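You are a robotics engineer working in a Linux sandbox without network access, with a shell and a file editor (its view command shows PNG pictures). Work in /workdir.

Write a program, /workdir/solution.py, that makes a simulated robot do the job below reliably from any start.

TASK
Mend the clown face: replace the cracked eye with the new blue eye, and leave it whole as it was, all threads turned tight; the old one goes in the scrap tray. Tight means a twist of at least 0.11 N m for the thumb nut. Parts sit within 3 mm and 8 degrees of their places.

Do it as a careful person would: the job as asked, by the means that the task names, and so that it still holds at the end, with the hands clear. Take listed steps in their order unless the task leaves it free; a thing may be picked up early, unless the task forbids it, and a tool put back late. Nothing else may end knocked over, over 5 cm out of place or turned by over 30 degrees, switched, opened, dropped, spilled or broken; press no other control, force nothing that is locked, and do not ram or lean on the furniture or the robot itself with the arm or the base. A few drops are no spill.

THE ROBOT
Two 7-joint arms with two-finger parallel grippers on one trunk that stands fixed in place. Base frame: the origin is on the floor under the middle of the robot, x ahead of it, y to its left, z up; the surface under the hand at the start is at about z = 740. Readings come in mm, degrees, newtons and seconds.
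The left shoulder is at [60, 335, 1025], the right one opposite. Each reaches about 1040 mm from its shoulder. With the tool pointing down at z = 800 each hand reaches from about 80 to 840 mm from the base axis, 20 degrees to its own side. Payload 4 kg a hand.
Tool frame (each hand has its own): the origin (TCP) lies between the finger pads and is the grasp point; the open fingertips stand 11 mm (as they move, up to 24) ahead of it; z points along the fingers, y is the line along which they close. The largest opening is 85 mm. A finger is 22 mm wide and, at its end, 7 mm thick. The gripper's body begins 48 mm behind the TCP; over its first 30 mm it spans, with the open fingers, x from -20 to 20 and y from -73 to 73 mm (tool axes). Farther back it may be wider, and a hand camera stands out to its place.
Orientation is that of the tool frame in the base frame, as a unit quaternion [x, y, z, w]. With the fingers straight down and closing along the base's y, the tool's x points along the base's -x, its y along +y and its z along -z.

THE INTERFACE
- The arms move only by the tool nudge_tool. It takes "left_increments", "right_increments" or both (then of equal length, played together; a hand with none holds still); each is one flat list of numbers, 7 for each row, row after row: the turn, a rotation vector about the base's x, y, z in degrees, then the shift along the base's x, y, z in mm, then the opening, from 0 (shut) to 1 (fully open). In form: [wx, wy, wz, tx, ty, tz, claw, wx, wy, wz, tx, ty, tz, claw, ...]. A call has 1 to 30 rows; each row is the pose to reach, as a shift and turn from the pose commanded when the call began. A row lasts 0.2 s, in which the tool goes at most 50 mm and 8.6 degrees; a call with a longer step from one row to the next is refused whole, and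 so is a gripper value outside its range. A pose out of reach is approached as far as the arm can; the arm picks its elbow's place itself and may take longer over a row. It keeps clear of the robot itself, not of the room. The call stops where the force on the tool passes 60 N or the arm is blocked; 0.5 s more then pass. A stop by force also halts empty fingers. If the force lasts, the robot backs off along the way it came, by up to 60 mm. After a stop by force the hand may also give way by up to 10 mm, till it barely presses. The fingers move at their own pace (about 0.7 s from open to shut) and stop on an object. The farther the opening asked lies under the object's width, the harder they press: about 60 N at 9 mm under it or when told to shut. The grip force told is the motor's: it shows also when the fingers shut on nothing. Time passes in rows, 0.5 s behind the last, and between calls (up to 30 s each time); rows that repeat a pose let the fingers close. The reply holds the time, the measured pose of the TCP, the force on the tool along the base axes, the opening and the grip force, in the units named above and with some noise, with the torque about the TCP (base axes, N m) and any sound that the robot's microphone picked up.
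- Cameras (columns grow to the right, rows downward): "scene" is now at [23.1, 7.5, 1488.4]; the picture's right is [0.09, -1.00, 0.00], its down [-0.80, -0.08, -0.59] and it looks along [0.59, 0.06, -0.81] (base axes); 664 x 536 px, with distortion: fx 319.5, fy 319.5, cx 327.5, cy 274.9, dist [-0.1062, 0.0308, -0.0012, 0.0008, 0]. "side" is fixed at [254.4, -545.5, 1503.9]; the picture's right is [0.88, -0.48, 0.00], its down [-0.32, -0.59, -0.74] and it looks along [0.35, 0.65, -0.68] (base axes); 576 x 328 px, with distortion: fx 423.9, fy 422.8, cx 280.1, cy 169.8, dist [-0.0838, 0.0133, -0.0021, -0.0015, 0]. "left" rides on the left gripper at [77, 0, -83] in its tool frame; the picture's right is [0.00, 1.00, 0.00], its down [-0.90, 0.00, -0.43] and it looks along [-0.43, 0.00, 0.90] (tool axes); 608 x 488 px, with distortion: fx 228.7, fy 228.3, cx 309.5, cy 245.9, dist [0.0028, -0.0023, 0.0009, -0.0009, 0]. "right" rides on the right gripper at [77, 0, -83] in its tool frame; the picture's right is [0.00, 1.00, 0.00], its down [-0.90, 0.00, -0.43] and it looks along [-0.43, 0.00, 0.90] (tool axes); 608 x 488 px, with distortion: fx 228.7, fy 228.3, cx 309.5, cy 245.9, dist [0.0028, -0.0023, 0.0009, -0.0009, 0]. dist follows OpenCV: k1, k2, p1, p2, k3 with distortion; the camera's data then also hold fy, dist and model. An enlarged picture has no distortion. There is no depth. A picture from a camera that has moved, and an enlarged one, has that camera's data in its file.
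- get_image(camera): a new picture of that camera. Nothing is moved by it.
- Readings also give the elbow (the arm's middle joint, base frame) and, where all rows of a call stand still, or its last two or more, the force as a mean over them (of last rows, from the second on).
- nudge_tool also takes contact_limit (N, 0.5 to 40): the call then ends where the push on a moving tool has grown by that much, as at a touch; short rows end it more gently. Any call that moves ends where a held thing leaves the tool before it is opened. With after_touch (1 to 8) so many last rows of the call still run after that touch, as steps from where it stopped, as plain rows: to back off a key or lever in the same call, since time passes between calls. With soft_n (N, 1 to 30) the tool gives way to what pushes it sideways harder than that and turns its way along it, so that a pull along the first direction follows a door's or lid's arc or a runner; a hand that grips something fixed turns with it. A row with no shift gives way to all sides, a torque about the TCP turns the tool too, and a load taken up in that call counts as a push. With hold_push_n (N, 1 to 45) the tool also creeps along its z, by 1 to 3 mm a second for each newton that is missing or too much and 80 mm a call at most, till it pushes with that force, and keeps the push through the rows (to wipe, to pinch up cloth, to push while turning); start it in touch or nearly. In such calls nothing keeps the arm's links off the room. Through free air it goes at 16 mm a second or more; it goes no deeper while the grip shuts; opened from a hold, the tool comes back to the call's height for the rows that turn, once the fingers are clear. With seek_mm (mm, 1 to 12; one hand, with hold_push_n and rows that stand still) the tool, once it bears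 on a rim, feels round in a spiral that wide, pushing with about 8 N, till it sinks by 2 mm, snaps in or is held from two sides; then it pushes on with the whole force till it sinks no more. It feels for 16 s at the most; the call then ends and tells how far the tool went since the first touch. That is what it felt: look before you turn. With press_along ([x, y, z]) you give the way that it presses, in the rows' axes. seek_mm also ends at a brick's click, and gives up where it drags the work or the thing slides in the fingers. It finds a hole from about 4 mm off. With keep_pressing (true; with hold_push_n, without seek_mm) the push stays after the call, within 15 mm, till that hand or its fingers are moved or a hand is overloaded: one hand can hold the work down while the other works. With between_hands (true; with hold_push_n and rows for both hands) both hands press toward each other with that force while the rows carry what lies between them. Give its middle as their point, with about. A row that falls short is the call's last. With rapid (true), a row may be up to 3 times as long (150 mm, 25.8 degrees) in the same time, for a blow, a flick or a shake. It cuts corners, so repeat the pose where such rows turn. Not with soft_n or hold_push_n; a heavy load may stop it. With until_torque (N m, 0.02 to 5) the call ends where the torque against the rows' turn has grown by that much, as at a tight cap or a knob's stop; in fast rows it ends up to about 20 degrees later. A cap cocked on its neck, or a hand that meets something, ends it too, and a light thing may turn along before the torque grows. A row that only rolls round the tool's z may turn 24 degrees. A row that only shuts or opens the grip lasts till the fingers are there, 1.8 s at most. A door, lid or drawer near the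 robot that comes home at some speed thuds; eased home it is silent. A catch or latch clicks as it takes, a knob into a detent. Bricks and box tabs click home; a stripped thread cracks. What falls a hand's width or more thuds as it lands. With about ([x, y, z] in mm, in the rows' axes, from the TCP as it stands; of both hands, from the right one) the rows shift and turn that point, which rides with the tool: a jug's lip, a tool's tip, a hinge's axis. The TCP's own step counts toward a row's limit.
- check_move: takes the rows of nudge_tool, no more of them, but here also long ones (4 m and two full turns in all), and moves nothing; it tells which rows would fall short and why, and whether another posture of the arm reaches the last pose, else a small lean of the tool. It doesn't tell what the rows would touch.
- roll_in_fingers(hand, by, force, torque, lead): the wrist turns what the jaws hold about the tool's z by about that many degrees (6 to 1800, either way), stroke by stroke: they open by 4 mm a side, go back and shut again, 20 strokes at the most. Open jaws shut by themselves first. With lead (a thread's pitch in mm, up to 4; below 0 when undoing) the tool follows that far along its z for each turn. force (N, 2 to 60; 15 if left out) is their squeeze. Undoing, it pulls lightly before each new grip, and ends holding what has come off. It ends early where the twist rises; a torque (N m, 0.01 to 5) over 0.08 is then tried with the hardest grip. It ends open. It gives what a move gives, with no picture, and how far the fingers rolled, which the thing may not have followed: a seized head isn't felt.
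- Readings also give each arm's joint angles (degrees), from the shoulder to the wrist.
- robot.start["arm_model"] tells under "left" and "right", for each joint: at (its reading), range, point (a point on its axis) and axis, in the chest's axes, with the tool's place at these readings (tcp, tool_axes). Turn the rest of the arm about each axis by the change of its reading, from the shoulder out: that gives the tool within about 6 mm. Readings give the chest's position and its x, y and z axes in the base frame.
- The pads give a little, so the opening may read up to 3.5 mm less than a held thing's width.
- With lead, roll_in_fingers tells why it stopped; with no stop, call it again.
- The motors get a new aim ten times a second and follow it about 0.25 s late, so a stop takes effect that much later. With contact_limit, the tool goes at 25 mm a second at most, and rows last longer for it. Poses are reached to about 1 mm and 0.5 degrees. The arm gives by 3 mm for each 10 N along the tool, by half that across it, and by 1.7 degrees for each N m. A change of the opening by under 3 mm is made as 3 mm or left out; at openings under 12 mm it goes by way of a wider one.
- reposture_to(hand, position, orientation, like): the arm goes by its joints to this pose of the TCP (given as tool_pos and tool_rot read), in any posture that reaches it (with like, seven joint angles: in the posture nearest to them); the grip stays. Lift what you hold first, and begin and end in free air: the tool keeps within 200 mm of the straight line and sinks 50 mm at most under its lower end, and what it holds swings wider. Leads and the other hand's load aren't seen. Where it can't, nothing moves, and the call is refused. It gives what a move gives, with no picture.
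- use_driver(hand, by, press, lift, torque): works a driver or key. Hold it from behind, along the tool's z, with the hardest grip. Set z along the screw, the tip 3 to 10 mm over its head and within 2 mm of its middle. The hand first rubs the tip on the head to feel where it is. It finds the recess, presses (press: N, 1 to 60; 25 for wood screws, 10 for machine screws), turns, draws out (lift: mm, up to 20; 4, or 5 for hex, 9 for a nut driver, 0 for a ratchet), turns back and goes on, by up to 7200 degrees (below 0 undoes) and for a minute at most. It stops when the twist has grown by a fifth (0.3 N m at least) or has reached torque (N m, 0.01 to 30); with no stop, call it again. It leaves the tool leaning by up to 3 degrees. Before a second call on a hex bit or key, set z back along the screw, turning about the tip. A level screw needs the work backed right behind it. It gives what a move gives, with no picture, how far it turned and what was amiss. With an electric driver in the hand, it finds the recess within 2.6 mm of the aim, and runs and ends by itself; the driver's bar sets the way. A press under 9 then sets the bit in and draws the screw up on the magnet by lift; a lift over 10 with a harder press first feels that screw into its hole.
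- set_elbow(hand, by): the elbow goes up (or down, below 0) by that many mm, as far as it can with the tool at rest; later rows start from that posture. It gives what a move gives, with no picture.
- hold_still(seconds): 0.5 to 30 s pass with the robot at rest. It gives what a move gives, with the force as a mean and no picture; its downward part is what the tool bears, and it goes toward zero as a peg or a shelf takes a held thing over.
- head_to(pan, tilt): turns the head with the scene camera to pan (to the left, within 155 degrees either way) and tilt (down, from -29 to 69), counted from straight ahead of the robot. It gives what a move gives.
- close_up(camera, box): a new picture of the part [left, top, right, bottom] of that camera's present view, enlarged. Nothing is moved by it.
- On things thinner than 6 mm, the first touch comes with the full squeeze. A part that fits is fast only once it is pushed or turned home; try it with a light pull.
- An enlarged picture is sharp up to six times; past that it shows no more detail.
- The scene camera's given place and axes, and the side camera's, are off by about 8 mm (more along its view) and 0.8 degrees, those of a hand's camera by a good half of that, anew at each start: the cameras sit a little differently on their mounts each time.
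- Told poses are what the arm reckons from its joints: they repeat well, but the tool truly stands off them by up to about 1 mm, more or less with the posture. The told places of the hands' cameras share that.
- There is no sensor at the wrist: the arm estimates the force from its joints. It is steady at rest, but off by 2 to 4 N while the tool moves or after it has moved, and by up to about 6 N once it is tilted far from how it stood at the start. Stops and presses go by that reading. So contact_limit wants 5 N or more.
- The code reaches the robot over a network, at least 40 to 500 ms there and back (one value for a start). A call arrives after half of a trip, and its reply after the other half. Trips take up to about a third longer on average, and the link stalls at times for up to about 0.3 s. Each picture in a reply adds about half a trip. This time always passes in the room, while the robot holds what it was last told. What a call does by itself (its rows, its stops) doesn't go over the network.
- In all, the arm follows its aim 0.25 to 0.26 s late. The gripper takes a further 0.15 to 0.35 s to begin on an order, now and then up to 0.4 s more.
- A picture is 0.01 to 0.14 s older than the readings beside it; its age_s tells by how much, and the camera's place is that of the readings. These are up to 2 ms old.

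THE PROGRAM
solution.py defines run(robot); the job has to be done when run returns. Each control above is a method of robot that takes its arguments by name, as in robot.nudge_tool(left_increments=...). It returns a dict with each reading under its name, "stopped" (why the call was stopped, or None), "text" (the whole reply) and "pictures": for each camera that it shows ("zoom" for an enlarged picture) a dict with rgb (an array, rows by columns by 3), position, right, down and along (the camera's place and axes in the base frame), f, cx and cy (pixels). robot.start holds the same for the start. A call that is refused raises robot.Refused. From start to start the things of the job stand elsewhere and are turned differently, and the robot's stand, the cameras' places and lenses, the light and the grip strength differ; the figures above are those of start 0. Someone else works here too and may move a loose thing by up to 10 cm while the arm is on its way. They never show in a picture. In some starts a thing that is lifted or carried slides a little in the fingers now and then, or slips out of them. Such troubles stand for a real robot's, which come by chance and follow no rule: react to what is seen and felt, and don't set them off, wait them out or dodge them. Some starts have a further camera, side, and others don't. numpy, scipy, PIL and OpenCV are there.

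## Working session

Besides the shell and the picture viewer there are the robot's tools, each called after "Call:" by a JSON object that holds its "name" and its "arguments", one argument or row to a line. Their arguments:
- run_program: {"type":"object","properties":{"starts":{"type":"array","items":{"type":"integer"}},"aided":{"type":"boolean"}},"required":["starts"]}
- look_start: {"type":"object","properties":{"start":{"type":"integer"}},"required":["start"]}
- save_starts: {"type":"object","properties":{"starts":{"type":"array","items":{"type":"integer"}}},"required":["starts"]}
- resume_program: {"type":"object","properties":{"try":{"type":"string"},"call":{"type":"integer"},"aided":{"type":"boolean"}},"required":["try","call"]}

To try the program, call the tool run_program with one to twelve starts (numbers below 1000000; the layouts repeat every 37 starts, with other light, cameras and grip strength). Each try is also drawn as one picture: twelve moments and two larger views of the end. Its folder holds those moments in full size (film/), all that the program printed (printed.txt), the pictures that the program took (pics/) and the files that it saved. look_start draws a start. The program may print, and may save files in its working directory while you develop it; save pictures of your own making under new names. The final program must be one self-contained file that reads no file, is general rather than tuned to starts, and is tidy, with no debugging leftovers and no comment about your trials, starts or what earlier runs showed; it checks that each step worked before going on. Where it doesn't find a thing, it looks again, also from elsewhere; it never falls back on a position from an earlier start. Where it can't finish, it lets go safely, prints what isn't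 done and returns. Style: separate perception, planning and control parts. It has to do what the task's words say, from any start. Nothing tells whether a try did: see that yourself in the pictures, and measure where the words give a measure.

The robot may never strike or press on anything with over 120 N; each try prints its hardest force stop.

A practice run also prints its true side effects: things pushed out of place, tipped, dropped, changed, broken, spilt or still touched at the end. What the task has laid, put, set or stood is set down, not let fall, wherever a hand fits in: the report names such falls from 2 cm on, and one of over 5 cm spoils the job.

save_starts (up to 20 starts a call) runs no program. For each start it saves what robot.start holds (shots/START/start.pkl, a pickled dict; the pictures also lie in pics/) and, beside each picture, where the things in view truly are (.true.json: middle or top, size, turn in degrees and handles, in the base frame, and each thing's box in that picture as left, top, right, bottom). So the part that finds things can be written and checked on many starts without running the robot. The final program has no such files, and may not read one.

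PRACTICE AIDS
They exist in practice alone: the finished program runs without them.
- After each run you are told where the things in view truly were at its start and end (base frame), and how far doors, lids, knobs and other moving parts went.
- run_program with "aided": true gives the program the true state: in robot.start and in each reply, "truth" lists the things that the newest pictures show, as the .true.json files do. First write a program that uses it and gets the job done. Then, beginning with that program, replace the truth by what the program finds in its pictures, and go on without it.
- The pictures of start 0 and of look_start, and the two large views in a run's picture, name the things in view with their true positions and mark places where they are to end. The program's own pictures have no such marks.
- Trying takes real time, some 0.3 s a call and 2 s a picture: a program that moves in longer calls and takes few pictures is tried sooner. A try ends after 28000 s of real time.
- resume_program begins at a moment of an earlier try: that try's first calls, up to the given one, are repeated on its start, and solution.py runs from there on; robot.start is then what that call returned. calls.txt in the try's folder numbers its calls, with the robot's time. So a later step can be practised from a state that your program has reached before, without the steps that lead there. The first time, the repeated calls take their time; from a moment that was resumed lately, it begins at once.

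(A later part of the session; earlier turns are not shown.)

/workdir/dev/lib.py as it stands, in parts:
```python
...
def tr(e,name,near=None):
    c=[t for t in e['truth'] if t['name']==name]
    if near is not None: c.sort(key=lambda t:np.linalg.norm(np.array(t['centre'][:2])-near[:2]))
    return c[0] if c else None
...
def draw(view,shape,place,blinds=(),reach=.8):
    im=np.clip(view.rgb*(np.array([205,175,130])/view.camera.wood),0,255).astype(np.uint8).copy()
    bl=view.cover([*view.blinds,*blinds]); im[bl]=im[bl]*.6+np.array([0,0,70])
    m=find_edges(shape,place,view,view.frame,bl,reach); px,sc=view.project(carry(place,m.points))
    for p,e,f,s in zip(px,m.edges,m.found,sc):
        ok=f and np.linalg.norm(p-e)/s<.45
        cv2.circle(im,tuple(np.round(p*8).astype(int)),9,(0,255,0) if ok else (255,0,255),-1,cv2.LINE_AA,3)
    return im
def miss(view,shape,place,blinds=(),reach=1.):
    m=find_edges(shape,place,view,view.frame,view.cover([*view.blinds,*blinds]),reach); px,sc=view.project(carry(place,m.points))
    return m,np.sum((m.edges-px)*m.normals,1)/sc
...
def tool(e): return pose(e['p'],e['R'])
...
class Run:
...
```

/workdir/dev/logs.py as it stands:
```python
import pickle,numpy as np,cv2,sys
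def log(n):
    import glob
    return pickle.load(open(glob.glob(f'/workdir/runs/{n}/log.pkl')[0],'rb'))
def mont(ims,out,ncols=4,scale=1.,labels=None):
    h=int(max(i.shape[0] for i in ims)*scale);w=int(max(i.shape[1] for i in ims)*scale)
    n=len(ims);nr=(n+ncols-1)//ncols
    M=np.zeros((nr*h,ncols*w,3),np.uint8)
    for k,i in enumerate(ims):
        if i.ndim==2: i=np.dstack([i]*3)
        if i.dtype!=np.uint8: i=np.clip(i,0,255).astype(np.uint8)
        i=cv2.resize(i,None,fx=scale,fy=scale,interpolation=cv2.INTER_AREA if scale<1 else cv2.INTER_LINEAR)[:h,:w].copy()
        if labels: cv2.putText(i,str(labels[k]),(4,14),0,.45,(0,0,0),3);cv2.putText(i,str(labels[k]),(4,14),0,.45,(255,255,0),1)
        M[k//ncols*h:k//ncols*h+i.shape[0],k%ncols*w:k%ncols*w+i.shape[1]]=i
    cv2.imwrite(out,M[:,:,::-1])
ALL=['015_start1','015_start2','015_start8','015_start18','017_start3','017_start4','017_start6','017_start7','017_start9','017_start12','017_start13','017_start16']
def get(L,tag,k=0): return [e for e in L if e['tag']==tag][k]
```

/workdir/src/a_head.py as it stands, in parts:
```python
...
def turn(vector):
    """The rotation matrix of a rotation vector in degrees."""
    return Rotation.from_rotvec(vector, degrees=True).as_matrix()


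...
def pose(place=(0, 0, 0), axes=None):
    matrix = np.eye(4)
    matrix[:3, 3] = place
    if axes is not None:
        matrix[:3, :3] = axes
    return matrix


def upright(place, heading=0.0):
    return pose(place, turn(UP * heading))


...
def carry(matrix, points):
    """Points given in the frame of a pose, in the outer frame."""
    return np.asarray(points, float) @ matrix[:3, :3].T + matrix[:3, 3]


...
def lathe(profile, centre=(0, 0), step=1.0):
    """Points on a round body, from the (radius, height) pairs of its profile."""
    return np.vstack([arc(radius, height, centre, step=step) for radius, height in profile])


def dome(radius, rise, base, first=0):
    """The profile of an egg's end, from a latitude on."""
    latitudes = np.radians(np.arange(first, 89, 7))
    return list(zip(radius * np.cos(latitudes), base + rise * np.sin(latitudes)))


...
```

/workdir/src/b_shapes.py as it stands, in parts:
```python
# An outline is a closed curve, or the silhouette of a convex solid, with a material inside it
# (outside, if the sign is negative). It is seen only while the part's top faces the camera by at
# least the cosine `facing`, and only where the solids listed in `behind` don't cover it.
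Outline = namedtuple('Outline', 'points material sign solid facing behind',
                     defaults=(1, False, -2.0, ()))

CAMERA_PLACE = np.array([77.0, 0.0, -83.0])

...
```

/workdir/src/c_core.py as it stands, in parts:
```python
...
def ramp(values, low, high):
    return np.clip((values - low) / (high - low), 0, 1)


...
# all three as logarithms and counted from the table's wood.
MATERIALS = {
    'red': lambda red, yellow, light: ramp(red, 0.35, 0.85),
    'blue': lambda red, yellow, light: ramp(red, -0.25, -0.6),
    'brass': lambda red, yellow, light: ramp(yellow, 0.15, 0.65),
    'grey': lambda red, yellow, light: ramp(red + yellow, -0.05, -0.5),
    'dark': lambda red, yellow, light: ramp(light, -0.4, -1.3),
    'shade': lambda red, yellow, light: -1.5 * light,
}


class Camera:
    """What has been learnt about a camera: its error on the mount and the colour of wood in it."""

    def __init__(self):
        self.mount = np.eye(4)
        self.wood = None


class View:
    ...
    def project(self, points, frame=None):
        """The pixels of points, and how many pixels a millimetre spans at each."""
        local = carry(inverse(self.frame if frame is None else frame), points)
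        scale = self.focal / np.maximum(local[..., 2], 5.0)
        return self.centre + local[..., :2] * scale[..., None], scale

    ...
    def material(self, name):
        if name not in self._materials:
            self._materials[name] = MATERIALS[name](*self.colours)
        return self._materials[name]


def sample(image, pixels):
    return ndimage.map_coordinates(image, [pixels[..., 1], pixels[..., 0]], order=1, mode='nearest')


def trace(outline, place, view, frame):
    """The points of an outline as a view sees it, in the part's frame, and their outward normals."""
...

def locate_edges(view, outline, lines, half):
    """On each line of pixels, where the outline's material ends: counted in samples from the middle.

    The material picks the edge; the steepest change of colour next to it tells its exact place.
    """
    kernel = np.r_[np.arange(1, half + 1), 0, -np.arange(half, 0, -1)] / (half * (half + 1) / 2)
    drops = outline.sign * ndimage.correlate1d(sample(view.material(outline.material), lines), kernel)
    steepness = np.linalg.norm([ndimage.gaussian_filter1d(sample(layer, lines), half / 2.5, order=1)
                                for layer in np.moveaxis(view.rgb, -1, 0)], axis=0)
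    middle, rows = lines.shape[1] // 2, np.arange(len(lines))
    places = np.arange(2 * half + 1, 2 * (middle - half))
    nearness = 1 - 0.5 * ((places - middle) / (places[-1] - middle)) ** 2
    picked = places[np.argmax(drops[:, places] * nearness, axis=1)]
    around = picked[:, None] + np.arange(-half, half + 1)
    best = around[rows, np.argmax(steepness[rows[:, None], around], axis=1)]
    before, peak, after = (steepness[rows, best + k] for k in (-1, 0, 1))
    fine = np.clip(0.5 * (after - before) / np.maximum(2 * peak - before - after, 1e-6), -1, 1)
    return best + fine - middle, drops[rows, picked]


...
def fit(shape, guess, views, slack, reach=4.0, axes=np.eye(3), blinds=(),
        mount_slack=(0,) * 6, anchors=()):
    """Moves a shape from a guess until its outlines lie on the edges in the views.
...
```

View /workdir/m0.png

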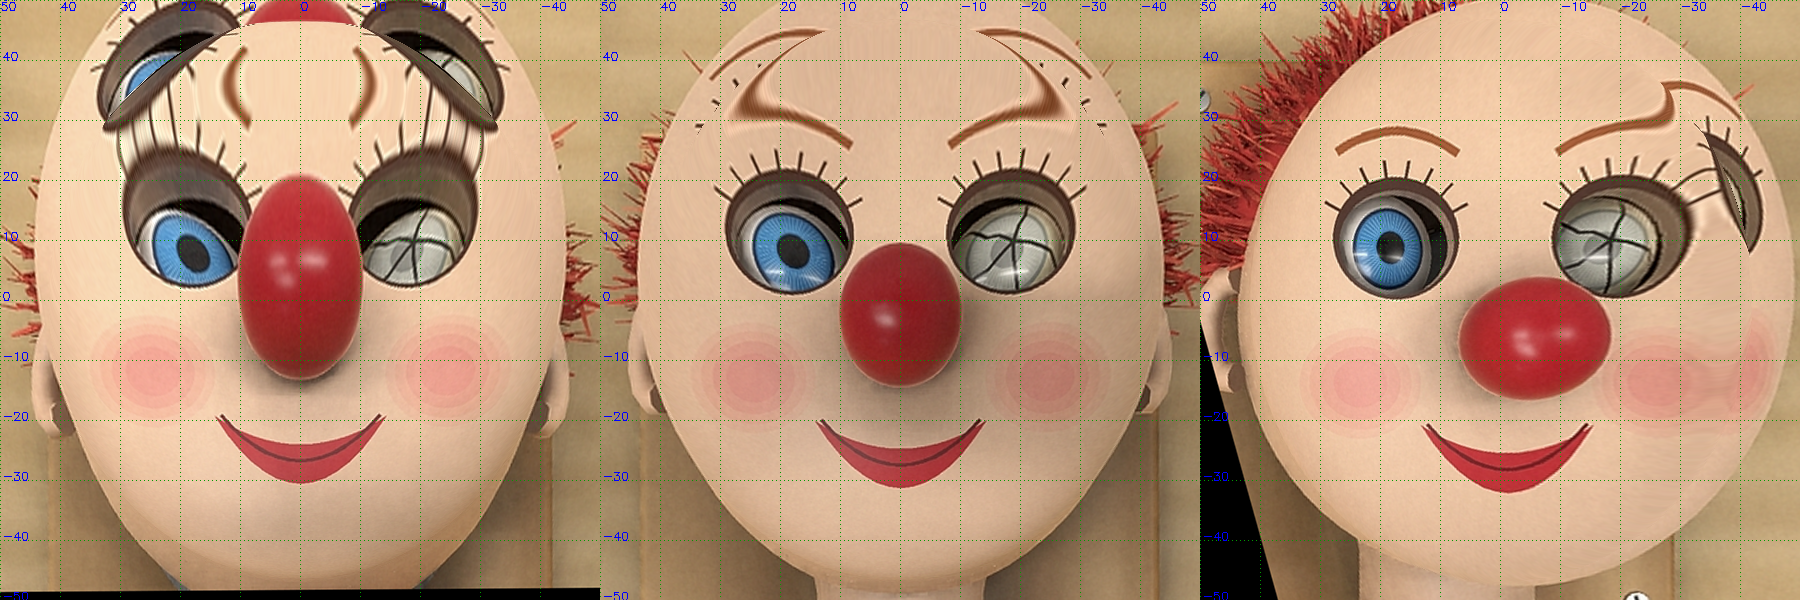

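```bash
cd /workdir && python3 - <<'E'
s=open('src/c_core.py').read()
old=s[s.index("MATERIALS = {"):s.index("class Camera")]
new='''MATERIALS = {
    'red': lambda red, yellow, light: ramp(red, 0.35, 0.85),
    'blue': lambda red, yellow, light: ramp(red, -0.25, -0.6),
    'brass': lambda red, yellow, light: ramp(yellow, 0.15, 0.65),
    'grey': lambda red, yellow, light: ramp(red + yellow, 0.05, -0.4),
    'skin': lambda red, yellow, light: ramp(red - yellow, -0.05, 0.25),
    'dark': lambda red, yellow, light: ramp(light, -0.4, -1.3),
    'shade': lambda red, yellow, light: -1.5 * light,
}


'''
s=s.replace(old,new)
s=s.replace('''    drops = outline.sign * ndimage.correlate1d(sample(view.material(outline.material), lines), kernel)
''','''    drops = ndimage.correlate1d(sample(view.material(outline.material), lines), kernel)
    drops = outline.sign * drops if outline.sign else np.abs(drops)
''')
open('src/c_core.py','w').write(s)
E
cat > dev/tune.py <<'E'
from scipy.spatial import cKDTree
def sdist(v,o,place,edges):
    pts,nr=trace(o,place,v,v.frame); px,sc=v.project(carry(place,pts)); k=cKDTree(px).query(edges)[1]
    return np.sum((edges-px[k])*nr[k],1)/sc[k]
def tune(fn,p,groups,prior=.3,its=4,reach=(2,1.2,.8,.8),show=True):
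    """groups: list of [views, guess, slack]; joint Gauss-Newton on params with poses marginalised"""
    p=np.array(p,float)
    for it in range(its):
        HH=np.eye(len(p))*prior**2; gg=np.zeros(len(p)); S=fn(p); Sd=[fn(p+.05*w) for w in np.eye(len(p))]; per=[[] for _ in S]
        for g in groups:
            V,guess,slack=g[:3]; f=fit(S,guess,V,slack,max(reach[it],2)); place=f.place; g[3:]=[f]; r=[];J=[];K=[]
            free=np.flatnonzero(slack)
            for v in V:
                for k,o in enumerate(S):
                    m,ms=miss(v,[o],place,reach=reach[it]); ok=m.found&(abs(ms)<reach[it]); per[k].append((len(ms),ok&(abs(ms)<.45),ms[ok]))
                    e=m.edges[ok]
                    if len(e)<3: continue
                    r0=sdist(v,o,place,e); r.append(r0); J.append(np.array([(sdist(v,s[k],place,e)-r0)/.05 for s in Sd]).T)
                    ks=[]
                    for j in free:
                        d=np.eye(6)[j]*.1; pl=pose(place[:3,3]+d[:3],turn(d[3:])@place[:3,:3]); ks.append((sdist(v,o,pl,e)-r0)/.1)
                    K.append(np.array(ks).reshape(len(free),len(e)).T)
            if not r: continue
            r=np.concatenate(r);J=np.vstack(J);K=np.vstack(K); w=1/np.sqrt(1+(r/(.3*reach[it]))**2); r=r*w;J=J*w[:,None];K=K*w[:,None]
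            A=np.linalg.inv(K.T@K+np.diag((.5/np.array(slack,float)[free])**2)); HH+=J.T@J-J.T@K@A@K.T@J; gg+=J.T@r-J.T@K@A@K.T@r
        p=p-np.linalg.solve(HH,gg)
    print('params',p)
    for k,x in enumerate(per):
        n=sum(a for a,_,_ in x); ms=np.concatenate([c for _,_,c in x]); print('  outline',k,'n',n,'hit',round(sum(b.sum() for _,b,_ in x)/max(n,1),2),'mean',ms.mean().round(2),'sd',ms.std().round(2))
    return p
E
cat > /tmp/t1.py <<'E'
exec(open('/workdir/dev/lib.py').read()); exec(open('/workdir/dev/tune.py').read())
NOSE=lathe(dome(9.5,11,42.6,-70),(-7.9,0))
def plate(p):
    t=np.linspace(-1,1,25); xc,w,zc,xl,zl,xu,zu,a,b,h,e,x0,hx,hy,hr,hz,sx,sy=p
    mouth=np.vstack([np.c_[xl+(xc-xl)*t**2,w*t,zl+(zc-zl)*t**2],np.c_[xu+(xc-xu)*t**2,-w*t,zu+(zc-zu)*t**2][1:-1]])
    ring=arc(1,0,step=.06); lat=np.radians(np.arange(0,89,6)); 
    shell=np.vstack([ring*[a*np.cos(l)**e,b*np.cos(l)**e,0]+[x0,0,h*np.sin(l)**e] for l in lat])
    holes=[]
    for s in(1,-1):
        c=arc(hr,0); holes.append(c+[hx,s*hy,hz]+np.outer(-sx/10*c[:,0]-sy/10*s*c[:,1],UP))
    return [Outline(NOSE,'red',solid=True),Outline(mouth,'red',behind=[NOSE]),Outline(shell,'skin',solid=True)]+[Outline(c,'shade',behind=[NOSE]) for c in holes]
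G=[]
for n in ALL[:8]:
    r=Run(n); G.append([[r.v('calib',k) for k in (1,2,3,5,7,8)],upright(r.nose+[7.9,0,-42.6]),(1,1,1,0,0,1)])
    V=[r.v('set face plate'),r.v('look face plate',1)]; t=tr(V[1].e,'face plate'); G.append([V,upright([*t['centre'][:2],740],t['yaw']+90),(2,2,2,0,0,2)])
p=tune(plate,[-22.1,13,31.2,-32.1,30.3,-25.6,31.3,47,42,33,.75,0,9,18,9.5,30,1,2],G,its=5,reach=(2.5,2,1.2,.8,.8))
for g in G: print(g[3].place[:3,3]-g[1][:3,3],round(g[3].score,2),end=' | ')
mont([draw(v,plate(p),g[3].place) for g in G[:2] for v in g[0][:4]],'m0.png',3)
E
time python3 /tmp/t1.py
```

```text
params [-20.69  14.16  31.55 -32.01  28.95 -25.58  31.69  47.8   42.84  31.52   0.69   0.16   9.95  18.66   9.85  30.28   2.14   1.94]
  outline 0 n 4915 hit 0.98 mean -0.0 sd 0.18
  outline 1 n 3072 hit 0.9 mean 0.01 sd 0.17
  outline 2 n 21657 hit 0.41 mean -0.02 sd 0.21
  outline 3 n 3606 hit 0.68 mean 0.03 sd 0.32
  outline 4 n 3609 hit 0.68 mean 0.02 sd 0.32
[0.05 0.   0.01] 0.59 | [ 0.22 -0.5   0.1 ] 0.62 | [-0.06  0.02 -0.16] 0.6 | [ 0.11  0.22 -1.22] 0.68 | [ 0.02 -0.02  0.11] 0.56 | [ 0.37  0.18 -0.14] 0.63 | [-0.05  0.09  0.09] 0.5 | [ 0.26  0.98 -0.93] 0.5 | [-0.09 -0.07 -0.06] 0.54 | [-0.16  0.12 -0.86] 0.66 | [ 0.05 -0.09  0.06] 0.56 | [ 1.73  0.15 -0.2 ] 0.59 | [ 0.07 -0.05 -0.05] 0.6 | [-0.17  0.34 -0.45] 0.67 | [-0.   -0.07  0.03] 0.57 | [ 0.63 -0.53  0.04] 0.62 | 
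real	0m26.844s
user	0m25.713s
sys	0m1.137s
```

View /workdir/m0.png

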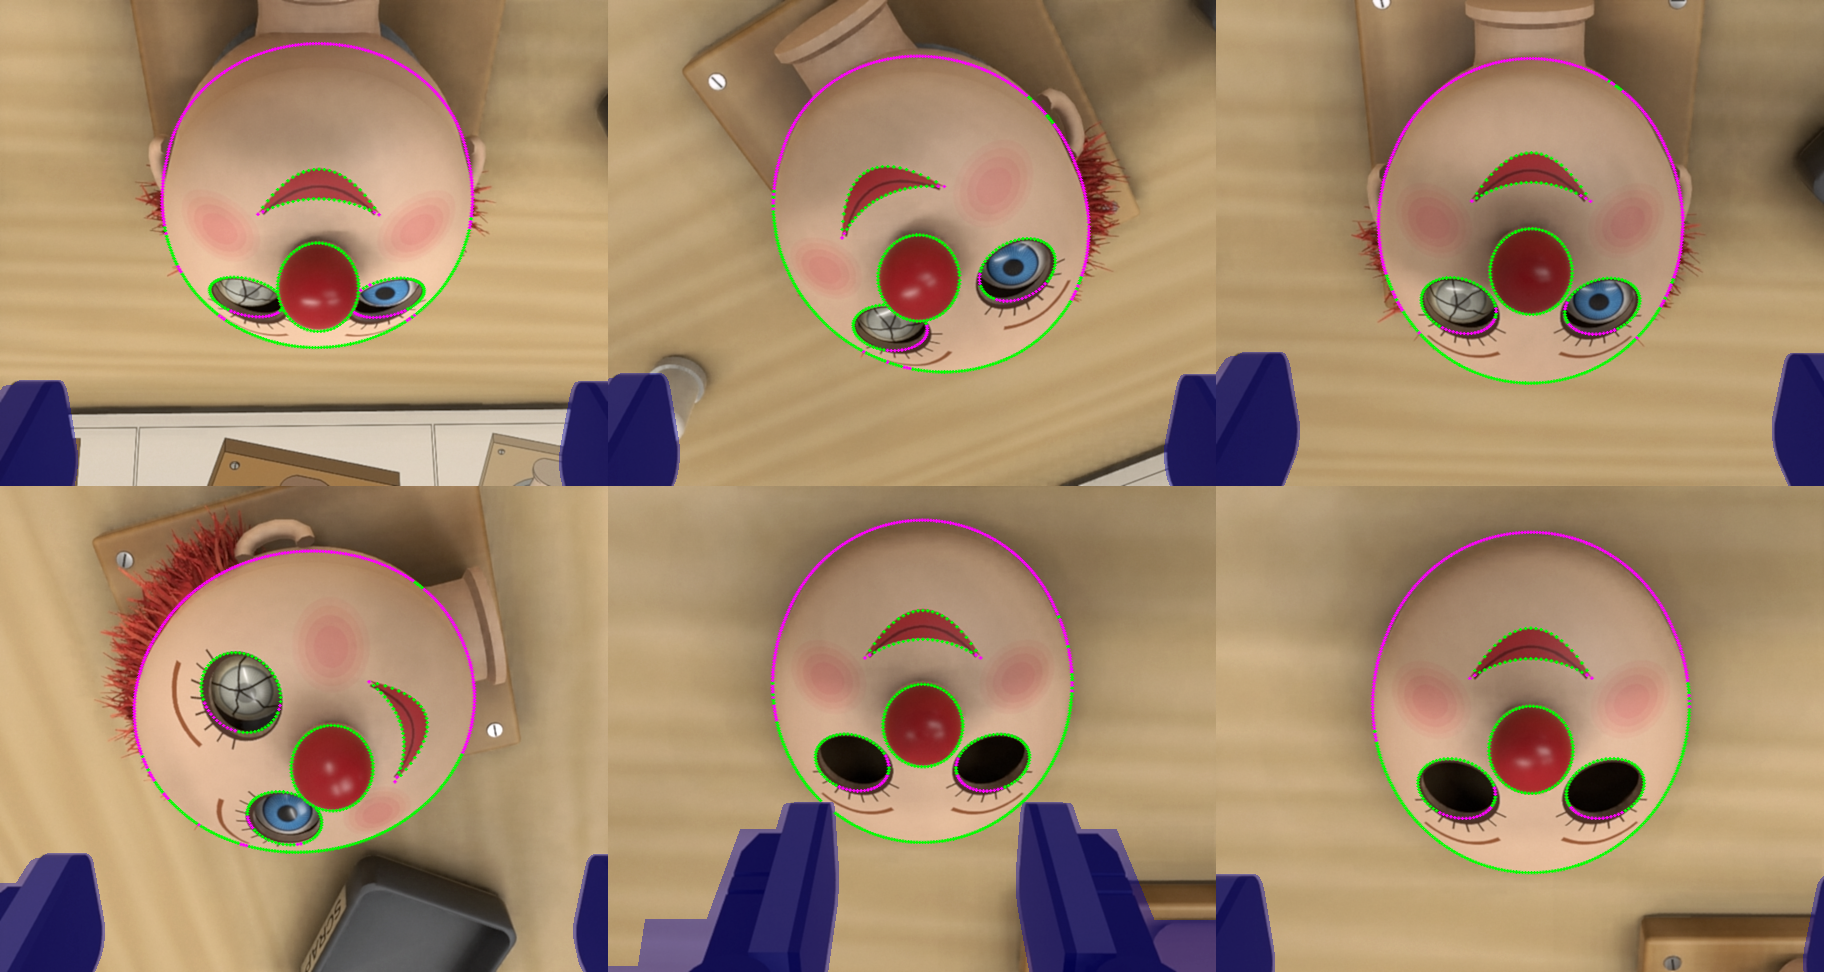

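```bash
cd /workdir && python3 - <<'E'
s=open('src/c_core.py').read()
old=s[s.index("def locate_edges"):s.index("    middle, rows =")]
new='''def locate_edges(view, outline, lines, half):
    """On each line of pixels, where the outline's material ends: counted in samples from the middle.

    The material picks the edge; the steepest change of colour next to it tells its exact place.
    """
    layers = np.array([sample(layer, lines) for layer in np.moveaxis(view.rgb, -1, 0)])
    steepness = np.linalg.norm(ndimage.gaussian_filter1d(layers, half / 2.5, order=1), axis=0)
    if outline.material is None:
        level = ndimage.uniform_filter1d(np.linalg.norm(layers, axis=0), 2 * half + 1)
        drops = np.minimum(5 * half * steepness / (level + 40), 0.6)
    else:
        kernel = np.r_[np.arange(1, half + 1), 0, -np.arange(half, 0, -1)] / (half * (half + 1) / 2)
        drops = ndimage.correlate1d(sample(view.material(outline.material), lines), kernel)
'''
s=s.replace(old,new)
s=s.replace("""    'shade': lambda red, yellow, light: -1.5 * light,
""","""    'shade': lambda red, yellow, light: -1.5 * light,
""")
open('src/c_core.py','w').write(s)
s=open('src/b_shapes.py').read()
old=s[:s.index("CAMERA_PLACE")]
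new='''# An outline is a closed curve, or the silhouette of a convex solid, with a material inside it
# (None: any edge will do). It is seen only while the part's top faces the camera by at least the
# cosine `facing`, and only where the solids listed in `behind` don't cover it.
Outline = namedtuple('Outline', 'points material solid facing behind', defaults=(False, -2.0, ()))

'''
open('src/b_shapes.py','w').write(s.replace(old,new))
E
cat > /tmp/t1.py <<'E'
exec(open('/workdir/dev/lib.py').read()); exec(open('/workdir/dev/tune.py').read())
def eye(p):
    ri,zi,rp,zp,rb,zc,rise,rf,hf=p
    body=lathe([(rb,hf)]+dome(rb,rise,zc),step=.7); fl=lathe([(rf,0),(rf,hf)],step=.7)
    return [Outline(arc(ri,zi,step=.6),'blue',facing=.55),Outline(arc(rp,zp,step=.5),'shade',facing=.55),Outline(body,'grey',True,behind=[fl]),Outline(fl,None,True,behind=[body]),Outline(arc(rf,hf,step=.7),None,facing=.2,behind=[body])]
G=[]
for n in ALL:
    if n in('017_start12',): continue
    r=Run(n); v=r.v('look blue eye',-1); t=tr(v.e,'blue eye',v.tool[:3,3]); w=r.v('gripped blue eye')
    G.append([[v],upright([*t['centre'][:2],740]),(2,2,.3,0,0,0)])
    V=[r.v('socket'),r.v('eyes')]; G.append([V,upright(r.H+[9,18,787]),(1,1,1,0,0,0)])
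p=tune(eye,[6.3,32.8,2.4,34.7,10,25,10,12,6],G,its=4)
for g in G: print(g[3].place[:3,3]-g[1][:3,3],round(g[3].score,2),end=' | ')
ims=[draw(v,eye(p),g[3].place) for g in G[:2] for v in g[0]]
def nut(p):
    r,rt,h,rh=p; body=lathe([(r,0),(r,h)],step=.7)
    return [Outline(body,'brass',True),Outline(arc(rh,h,step=.5),None,facing=.3),Outline(arc(rt,h,step=.7),None,facing=.3)]
G=[]
for n in ALL:
    if n in('017_start12','017_start4'): continue
    r=Run(n); V=[r.v('set thumb nut'),r.v('look thumb nut')]; t=tr(V[1].e,'thumb nut')
    G.append([V,upright([*t['centre'][:2],740]),(2,2,.3,0,0,0)])
    V=[r.v('inside'),r.v('tight')]; G.append([V,upright(r.H+[-21,0,802]),(1,1,1,0,0,0)])
print();p=tune(nut,[9.3,9.2,11,3.2],G,its=4)
for g in G: print(g[3].place[:3,3]-g[1][:3,3],round(g[3].score,2),end=' | ')
ims+=[draw(v,nut(p),g[3].place) for g in G[:2] for v in g[0]][1:]
mont(ims,'m0.png',3)
E
time python3 /tmp/t1.py
```

```text
params [ 6.65 32.03  2.63 33.56 10.01 27.    6.14 11.95  4.71]
  outline 0 n 2066 hit 0.87 mean -0.0 sd 0.16
  outline 1 n 961 hit 0.94 mean -0.0 sd 0.14
  outline 2 n 1590 hit 0.89 mean -0.0 sd 0.15
  outline 3 n 2010 hit 0.68 mean -0.08 sd 0.29
  outline 4 n 2207 hit 0.91 mean 0.03 sd 0.19
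[ 0.35 -0.03  0.86] 0.97 | [ 0.24 -0.59  1.19] 0.86 | [-0.23 -0.26  0.46] 0.96 | [ 0.15 -0.18  0.51] 0.73 | [ 0.76 -0.3   0.73] 0.98 | [-0.36  0.48  2.59] 0.83 | [1.05 0.24 1.09] 0.97 | [0.35 0.26 0.97] 0.83 | [-1.04 -0.09  0.63] 0.97 | [-0.47  0.21  0.15] 0.9 | [1.44 0.55 0.67] 0.96 | [ 1.38  0.91 -0.97] 0.36 | [-0.01  0.57  0.51] 0.97 | [-0.04  0.21  0.54] 0.85 | [ 0.53 -0.15  0.81] 0.96 | [0.3  0.09 1.34] 0.83 | [ 0.69 -0.11  0.92] 0.96 | [0.35 0.1  1.94] 0.87 | [ 0.04 -1.19  0.34] 0.97 | [ 0.36 -0.32  0.4 ] 0.65 | [ 0.05 -0.3   0.62] 0.96 | [-0.03 -0.27  1.26] 0.88 | 
params [9.69 9.58 8.87 3.33]
  outline 0 n 3285 hit 0.79 mean 0.05 sd 0.32
  outline 1 n 1640 hit 1.0 mean 0.0 sd 0.11
  outline 2 n 3440 hit 0.89 mean 0.05 sd 0.24
[0.64 0.35 0.58] 0.84 | [ 0.19 -0.69  1.42] 0.88 | [ 0.2  -0.55  0.44] 0.87 | [-0.1  -0.06  1.28] 0.87 | [ 1.6  -0.02  0.6 ] 0.89 | [ 0.62 -0.21  1.29] 0.87 | [1.59 0.44 0.49] 0.86 | [1.1  0.23 0.98] 0.87 | [0.23 0.38 0.37] 0.87 | [-0.43  0.59  1.59] 0.87 | [1.45 0.04 0.26] 0.9 | [0.49 0.24 1.41] 0.85 | [1.58 0.06 0.74] 0.82 | [ 0.64 -0.02  1.6 ] 0.89 | [1.58 0.28 0.58] 0.85 | [ 0.88 -0.06  1.81] 0.88 | [ 1.31 -0.95  0.49] 0.88 | [ 0.2  -0.61  1.74] 0.89 | [ 0.81 -0.23  0.42] 0.86 | [-0.01 -0.02  1.96] 0.89 | 
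real	0m13.723s
user	0m12.811s
sys	0m0.875s
```

View /workdir/m0.png

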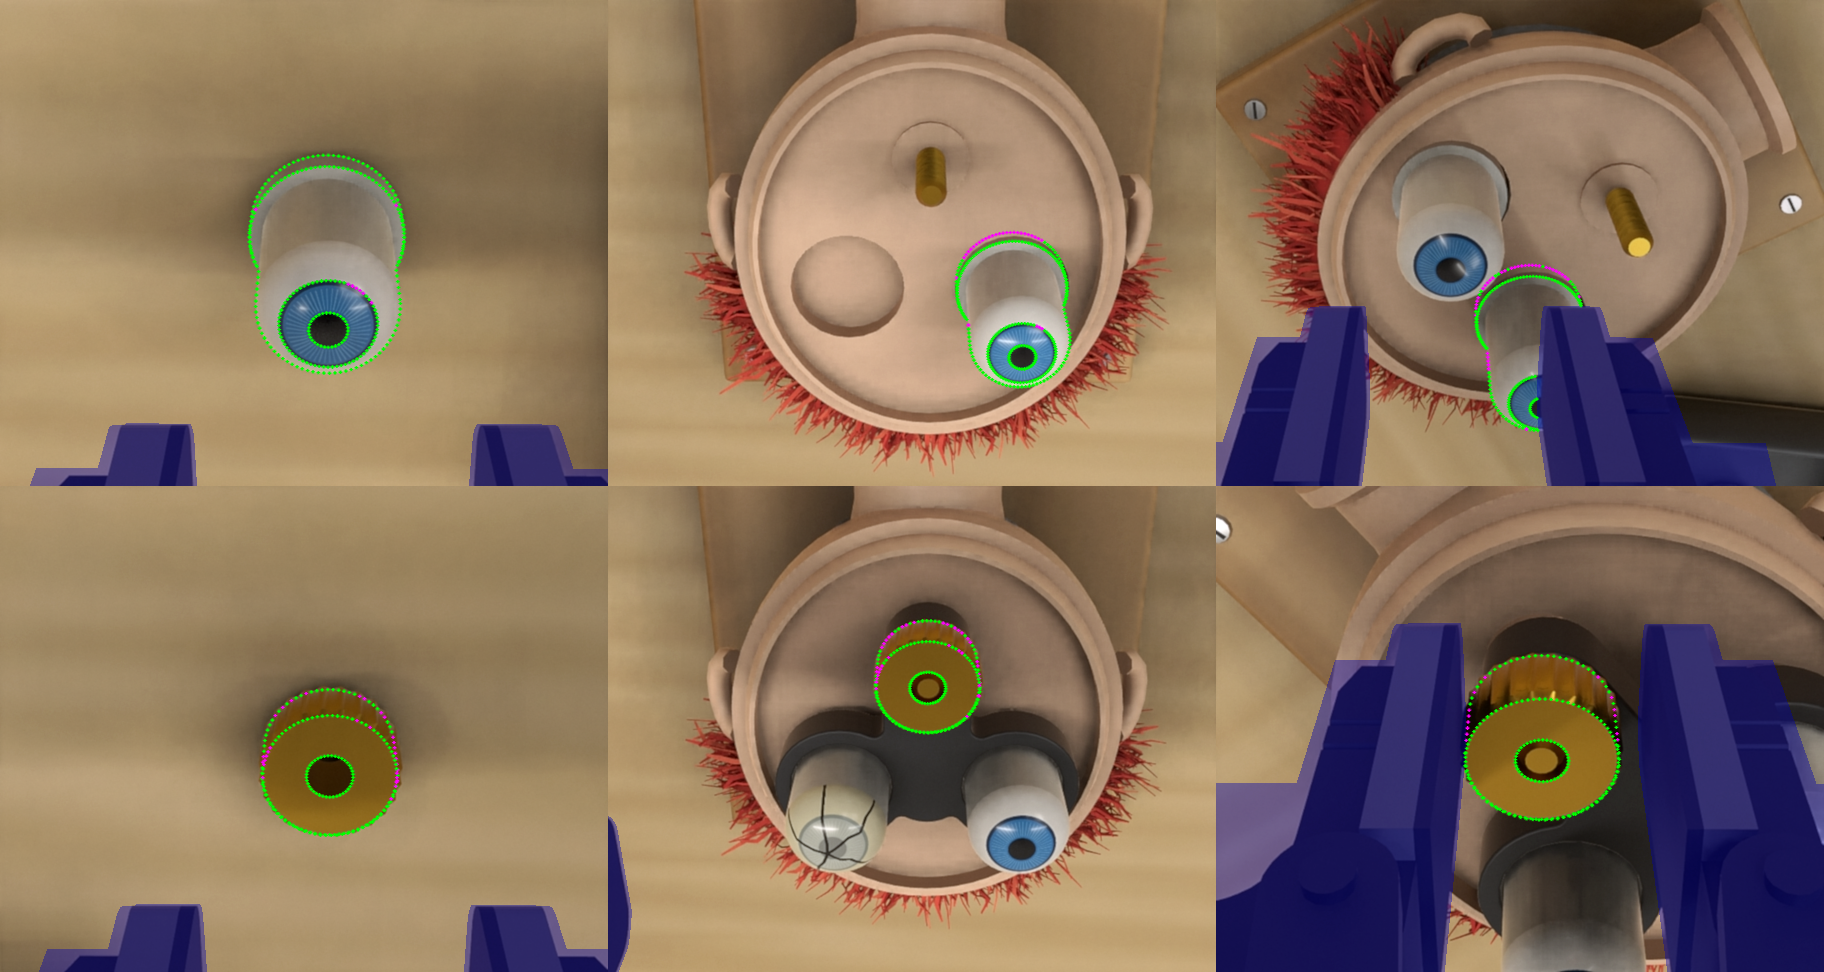

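```bash
cd /workdir && cat > /tmp/t1.py <<'E'
exec(open('/workdir/dev/lib.py').read()); exec(open('/workdir/dev/tune.py').read())
def stat(G,k=2):
    for j in range(k):
        D=np.array([g[3].place[:3,3]-g[1][:3,3] for g in G[j::k]]); print('   group',j,'median',np.median(D,0),'sd',D.std(0),'scores',np.array([g[3].score for g in G[j::k]]))
def eye(p):
    ri,zi,rp,zp,rb,zc,rf,hf,z0=p
    body=lathe([(rb,hf)]+dome(rb,35-zc,zc),step=.7); fl=lathe([(rf,z0),(rf,hf)],step=.7)
    return [Outline(arc(ri,zi,step=.6),'blue',facing=.55),Outline(arc(rp,zp,step=.5),'shade',facing=.55),Outline(body,'grey',True,behind=[fl]),Outline(fl,None,True,behind=[body]),Outline(arc(rf,hf,step=.7),None,facing=.2,behind=[body])]
G=[]
for n in ALL:
    if n in('017_start12','017_start4'): continue
    r=Run(n); v=r.v('look blue eye',-1); t=tr(v.e,'blue eye',v.tool[:3,3]); w=r.v('gripped blue eye')
    G.append([[v],upright([*t['centre'][:2],740]),(2,2,.05,0,0,0)])
    V=[r.v('socket'),r.v('eyes'),r.v('look cracked eye')]; G.append([V,upright(r.H+[9,18,787.3]),(1,1,1,0,0,0)])
p=tune(eye,[6.65,33.2,2.6,34.7,10,28,12,5.8,0],G,its=4); stat(G)
def nut(p):
    r,rt,z0,rh=p; body=lathe([(r,z0),(r,11)],step=.7)
    return [Outline(body,'brass',True),Outline(arc(rh,11,step=.5),None,facing=.3),Outline(arc(rt,11,step=.7),None,facing=.3)]
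G=[]
for n in ALL:
    if n in('017_start12','017_start4'): continue
    r=Run(n); V=[r.v('set thumb nut'),r.v('look thumb nut')]; t=tr(V[1].e,'thumb nut')
    G.append([V,upright([*t['centre'][:2],740]),(2,2,.05,0,0,0)])
    V=[r.v('inside'),r.v('tight')]; G.append([V,upright(r.H+[-21,0,802]),(1,1,1,0,0,0)])
p=tune(nut,[9.5,9.4,2,3.2],G,its=4); stat(G)
def rim(p,z):
    xe,ye,ro,ri,rs,rh,xb,zb=p
    half=np.vstack([arc(rs,z,(0,0),180,90,.8),np.c_[np.arange(0,xe-13.5,.8),np.full(len(np.arange(0,xe-13.5,.8)),rs),np.full(len(np.arange(0,xe-13.5,.8)),z)]])
    return half
def clamp(p):
    xe,ye,ro,ri,rs,rh,xb,zb=p
    def contour(z):
        half=np.vstack([arc(rs,z,(0,0),180,90,.8),np.linspace((0,rs,z),(16.5,rs,z),20),np.array([[18,10,z]]),np.array([(xe+ro*np.cos(a),ye+ro*np.sin(a),z) for a in np.radians(np.linspace(205,-52,75))]),np.linspace((xb-1,4,z),(xb,.4,z),4)])
        return np.vstack([half,half[::-1][:-1]*[1,-1,1]])
    return [Outline(contour(9),None,facing=.3)]+[Outline(arc(ri,9,(xe,s*ye),step=.8),None,facing=.3) for s in(1,-1)]+[Outline(arc(rh,9,step=.5),None,facing=.3)]
G=[]
for n in ALL:
    if n in('017_start12','017_start4','017_start6'): continue
    r=Run(n); V=[r.v('set eye clamp'),r.v('look eye clamp',-1)]; t=tr(V[1].e,'eye clamp')
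    G.append([V,upright([t['centre'][0]-18.3,t['centre'][1]-18.3*np.radians(t['yaw']+90),740],t['yaw']+90),(2,2,.05,0,0,2)])
    V=[r.v('look eye clamp',0)]
    V[0].blinds+=[lathe([(10,802),(10,816),(7,820),(3,822)],r.H[:2]+[8.6,s*18]) for s in(1,-1)]+[lathe([(3,802),(3,813)],r.H[:2]+[-21,0])]
    G.append([V,upright(r.H+[-21,0,793]),(1,1,.05,0,0,1)])
p=tune(clamp,[29.8,18,13.8,10.7,8.9,3.7,38.3,0],G,its=4); stat(G)
ims=[draw(v,clamp(p),g[3].place) for g in G[:2] for v in g[0]]
def stud(p):
    return [Outline(lathe([(p[0],-11),(p[0],-p[1]),(p[2],0)],step=.3),'brass',True,behind=[lathe([(5,-12),(5,-9.5)])]),Outline(arc(p[2],0,step=.4),None)]
G=[]
for n in ALL:
    if n in('017_start12','017_start4'): continue
    r=Run(n); G.append([[r.v('socket'),r.v('eyes'),r.v('look eye clamp',0)],upright(r.H+[-21,0,813]),(1,1,1,0,0,0)])
p=tune(stud,[3,1,2],G,its=4); stat(G,1); ims+=[draw(v,stud(p),G[0][3].place) for v in G[0][0][:2]]
def sock(p): return [Outline(arc(p[0],0,step=.7),None)]
G=[]
for n in ALL:
    if n in('017_start12','017_start4'): continue
    r=Run(n); G.append([[r.v('socket')],upright(r.H+[9,-18,792]),(1,1,.05,0,0,0)])
p=tune(sock,[12.5],G,its=4); stat(G,1); ims+=[draw(v,sock(p),G[0][3].place) for v in G[0][0][:1]]
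mont(ims,'m0.png',3)
E
time python3 /tmp/t1.py
```

```text
params [ 6.62 34.06  2.62 35.58  9.96 29.13 11.92  6.86  2.9 ]
  outline 0 n 2326 hit 0.92 mean -0.01 sd 0.17
  outline 1 n 1068 hit 0.98 mean -0.0 sd 0.15
  outline 2 n 1769 hit 0.92 mean -0.01 sd 0.15
  outline 3 n 2149 hit 0.72 mean -0.11 sd 0.29
  outline 4 n 2406 hit 0.94 mean 0.03 sd 0.18
   group 0 median [-0.5  -0.12 -0.  ] sd [0.61 0.44 0.01] scores [0.96 0.95 0.99 0.96 0.97 0.98 0.96 0.96 0.97 0.96]
   group 1 median [ 0.18  0.08 -1.17] sd [0.33 0.3  0.77] scores [0.86 0.82 0.89 0.83 0.95 0.85 0.83 0.9  0.68 0.93]
params [9.68 9.54 2.62 3.32]
  outline 0 n 3245 hit 0.79 mean 0.04 sd 0.32
  outline 1 n 1640 hit 1.0 mean -0.0 sd 0.1
  outline 2 n 3400 hit 0.89 mean 0.04 sd 0.25
   group 0 median [0.51 0.08 0.  ] sd [0.55 0.45 0.01] scores [0.87 0.89 0.89 0.87 0.91 0.93 0.85 0.85 0.9  0.88]
   group 1 median [ 0.28  0.01 -0.57] sd [0.45 0.36 0.26] scores [0.85 0.88 0.84 0.83 0.86 0.82 0.88 0.88 0.89 0.89]
params [29.7  17.95 13.76 10.6   8.9   3.69 38.51  0.  ]
  outline 0 n 5023 hit 0.94 mean 0.01 sd 0.19
  outline 1 n 1555 hit 0.89 mean -0.04 sd 0.19
  outline 2 n 1563 hit 0.89 mean 0.0 sd 0.2
  outline 3 n 1051 hit 0.83 mean -0.05 sd 0.27
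   group 0 median [ 0.52  0.27 -0.01] sd [0.63 0.42 0.03] scores [0.99 1.   0.99 0.99 1.   0.99 0.98 0.21 1.  ]
   group 1 median [0.12 0.07 0.01] sd [0.45 0.27 0.01] scores [0.73 0.79 0.82 0.82 0.89 0.84 0.87 0.87 0.85]
params [3.04 2.19 2.09]
  outline 0 n 306 hit 0.94 mean -0.03 sd 0.2
  outline 1 n 990 hit 0.88 mean 0.04 sd 0.24
   group 0 median [ 0.04  0.07 -0.08] sd [0.34 0.28 0.42] scores [0.89 0.9  0.91 0.89 0.9  0.84 0.92 0.93 0.83 0.92]
params [12.33]
  outline 0 n 1100 hit 0.95 mean -0.0 sd 0.11
   group 0 median [-0.    0.05 -0.  ] sd [0.57 0.34 0.  ] scores [1.  1.  1.  1.  1.  1.  1.  1.  0.5 1. ]
real	0m19.473s
user	0m18.694s
sys	0m0.872s
```

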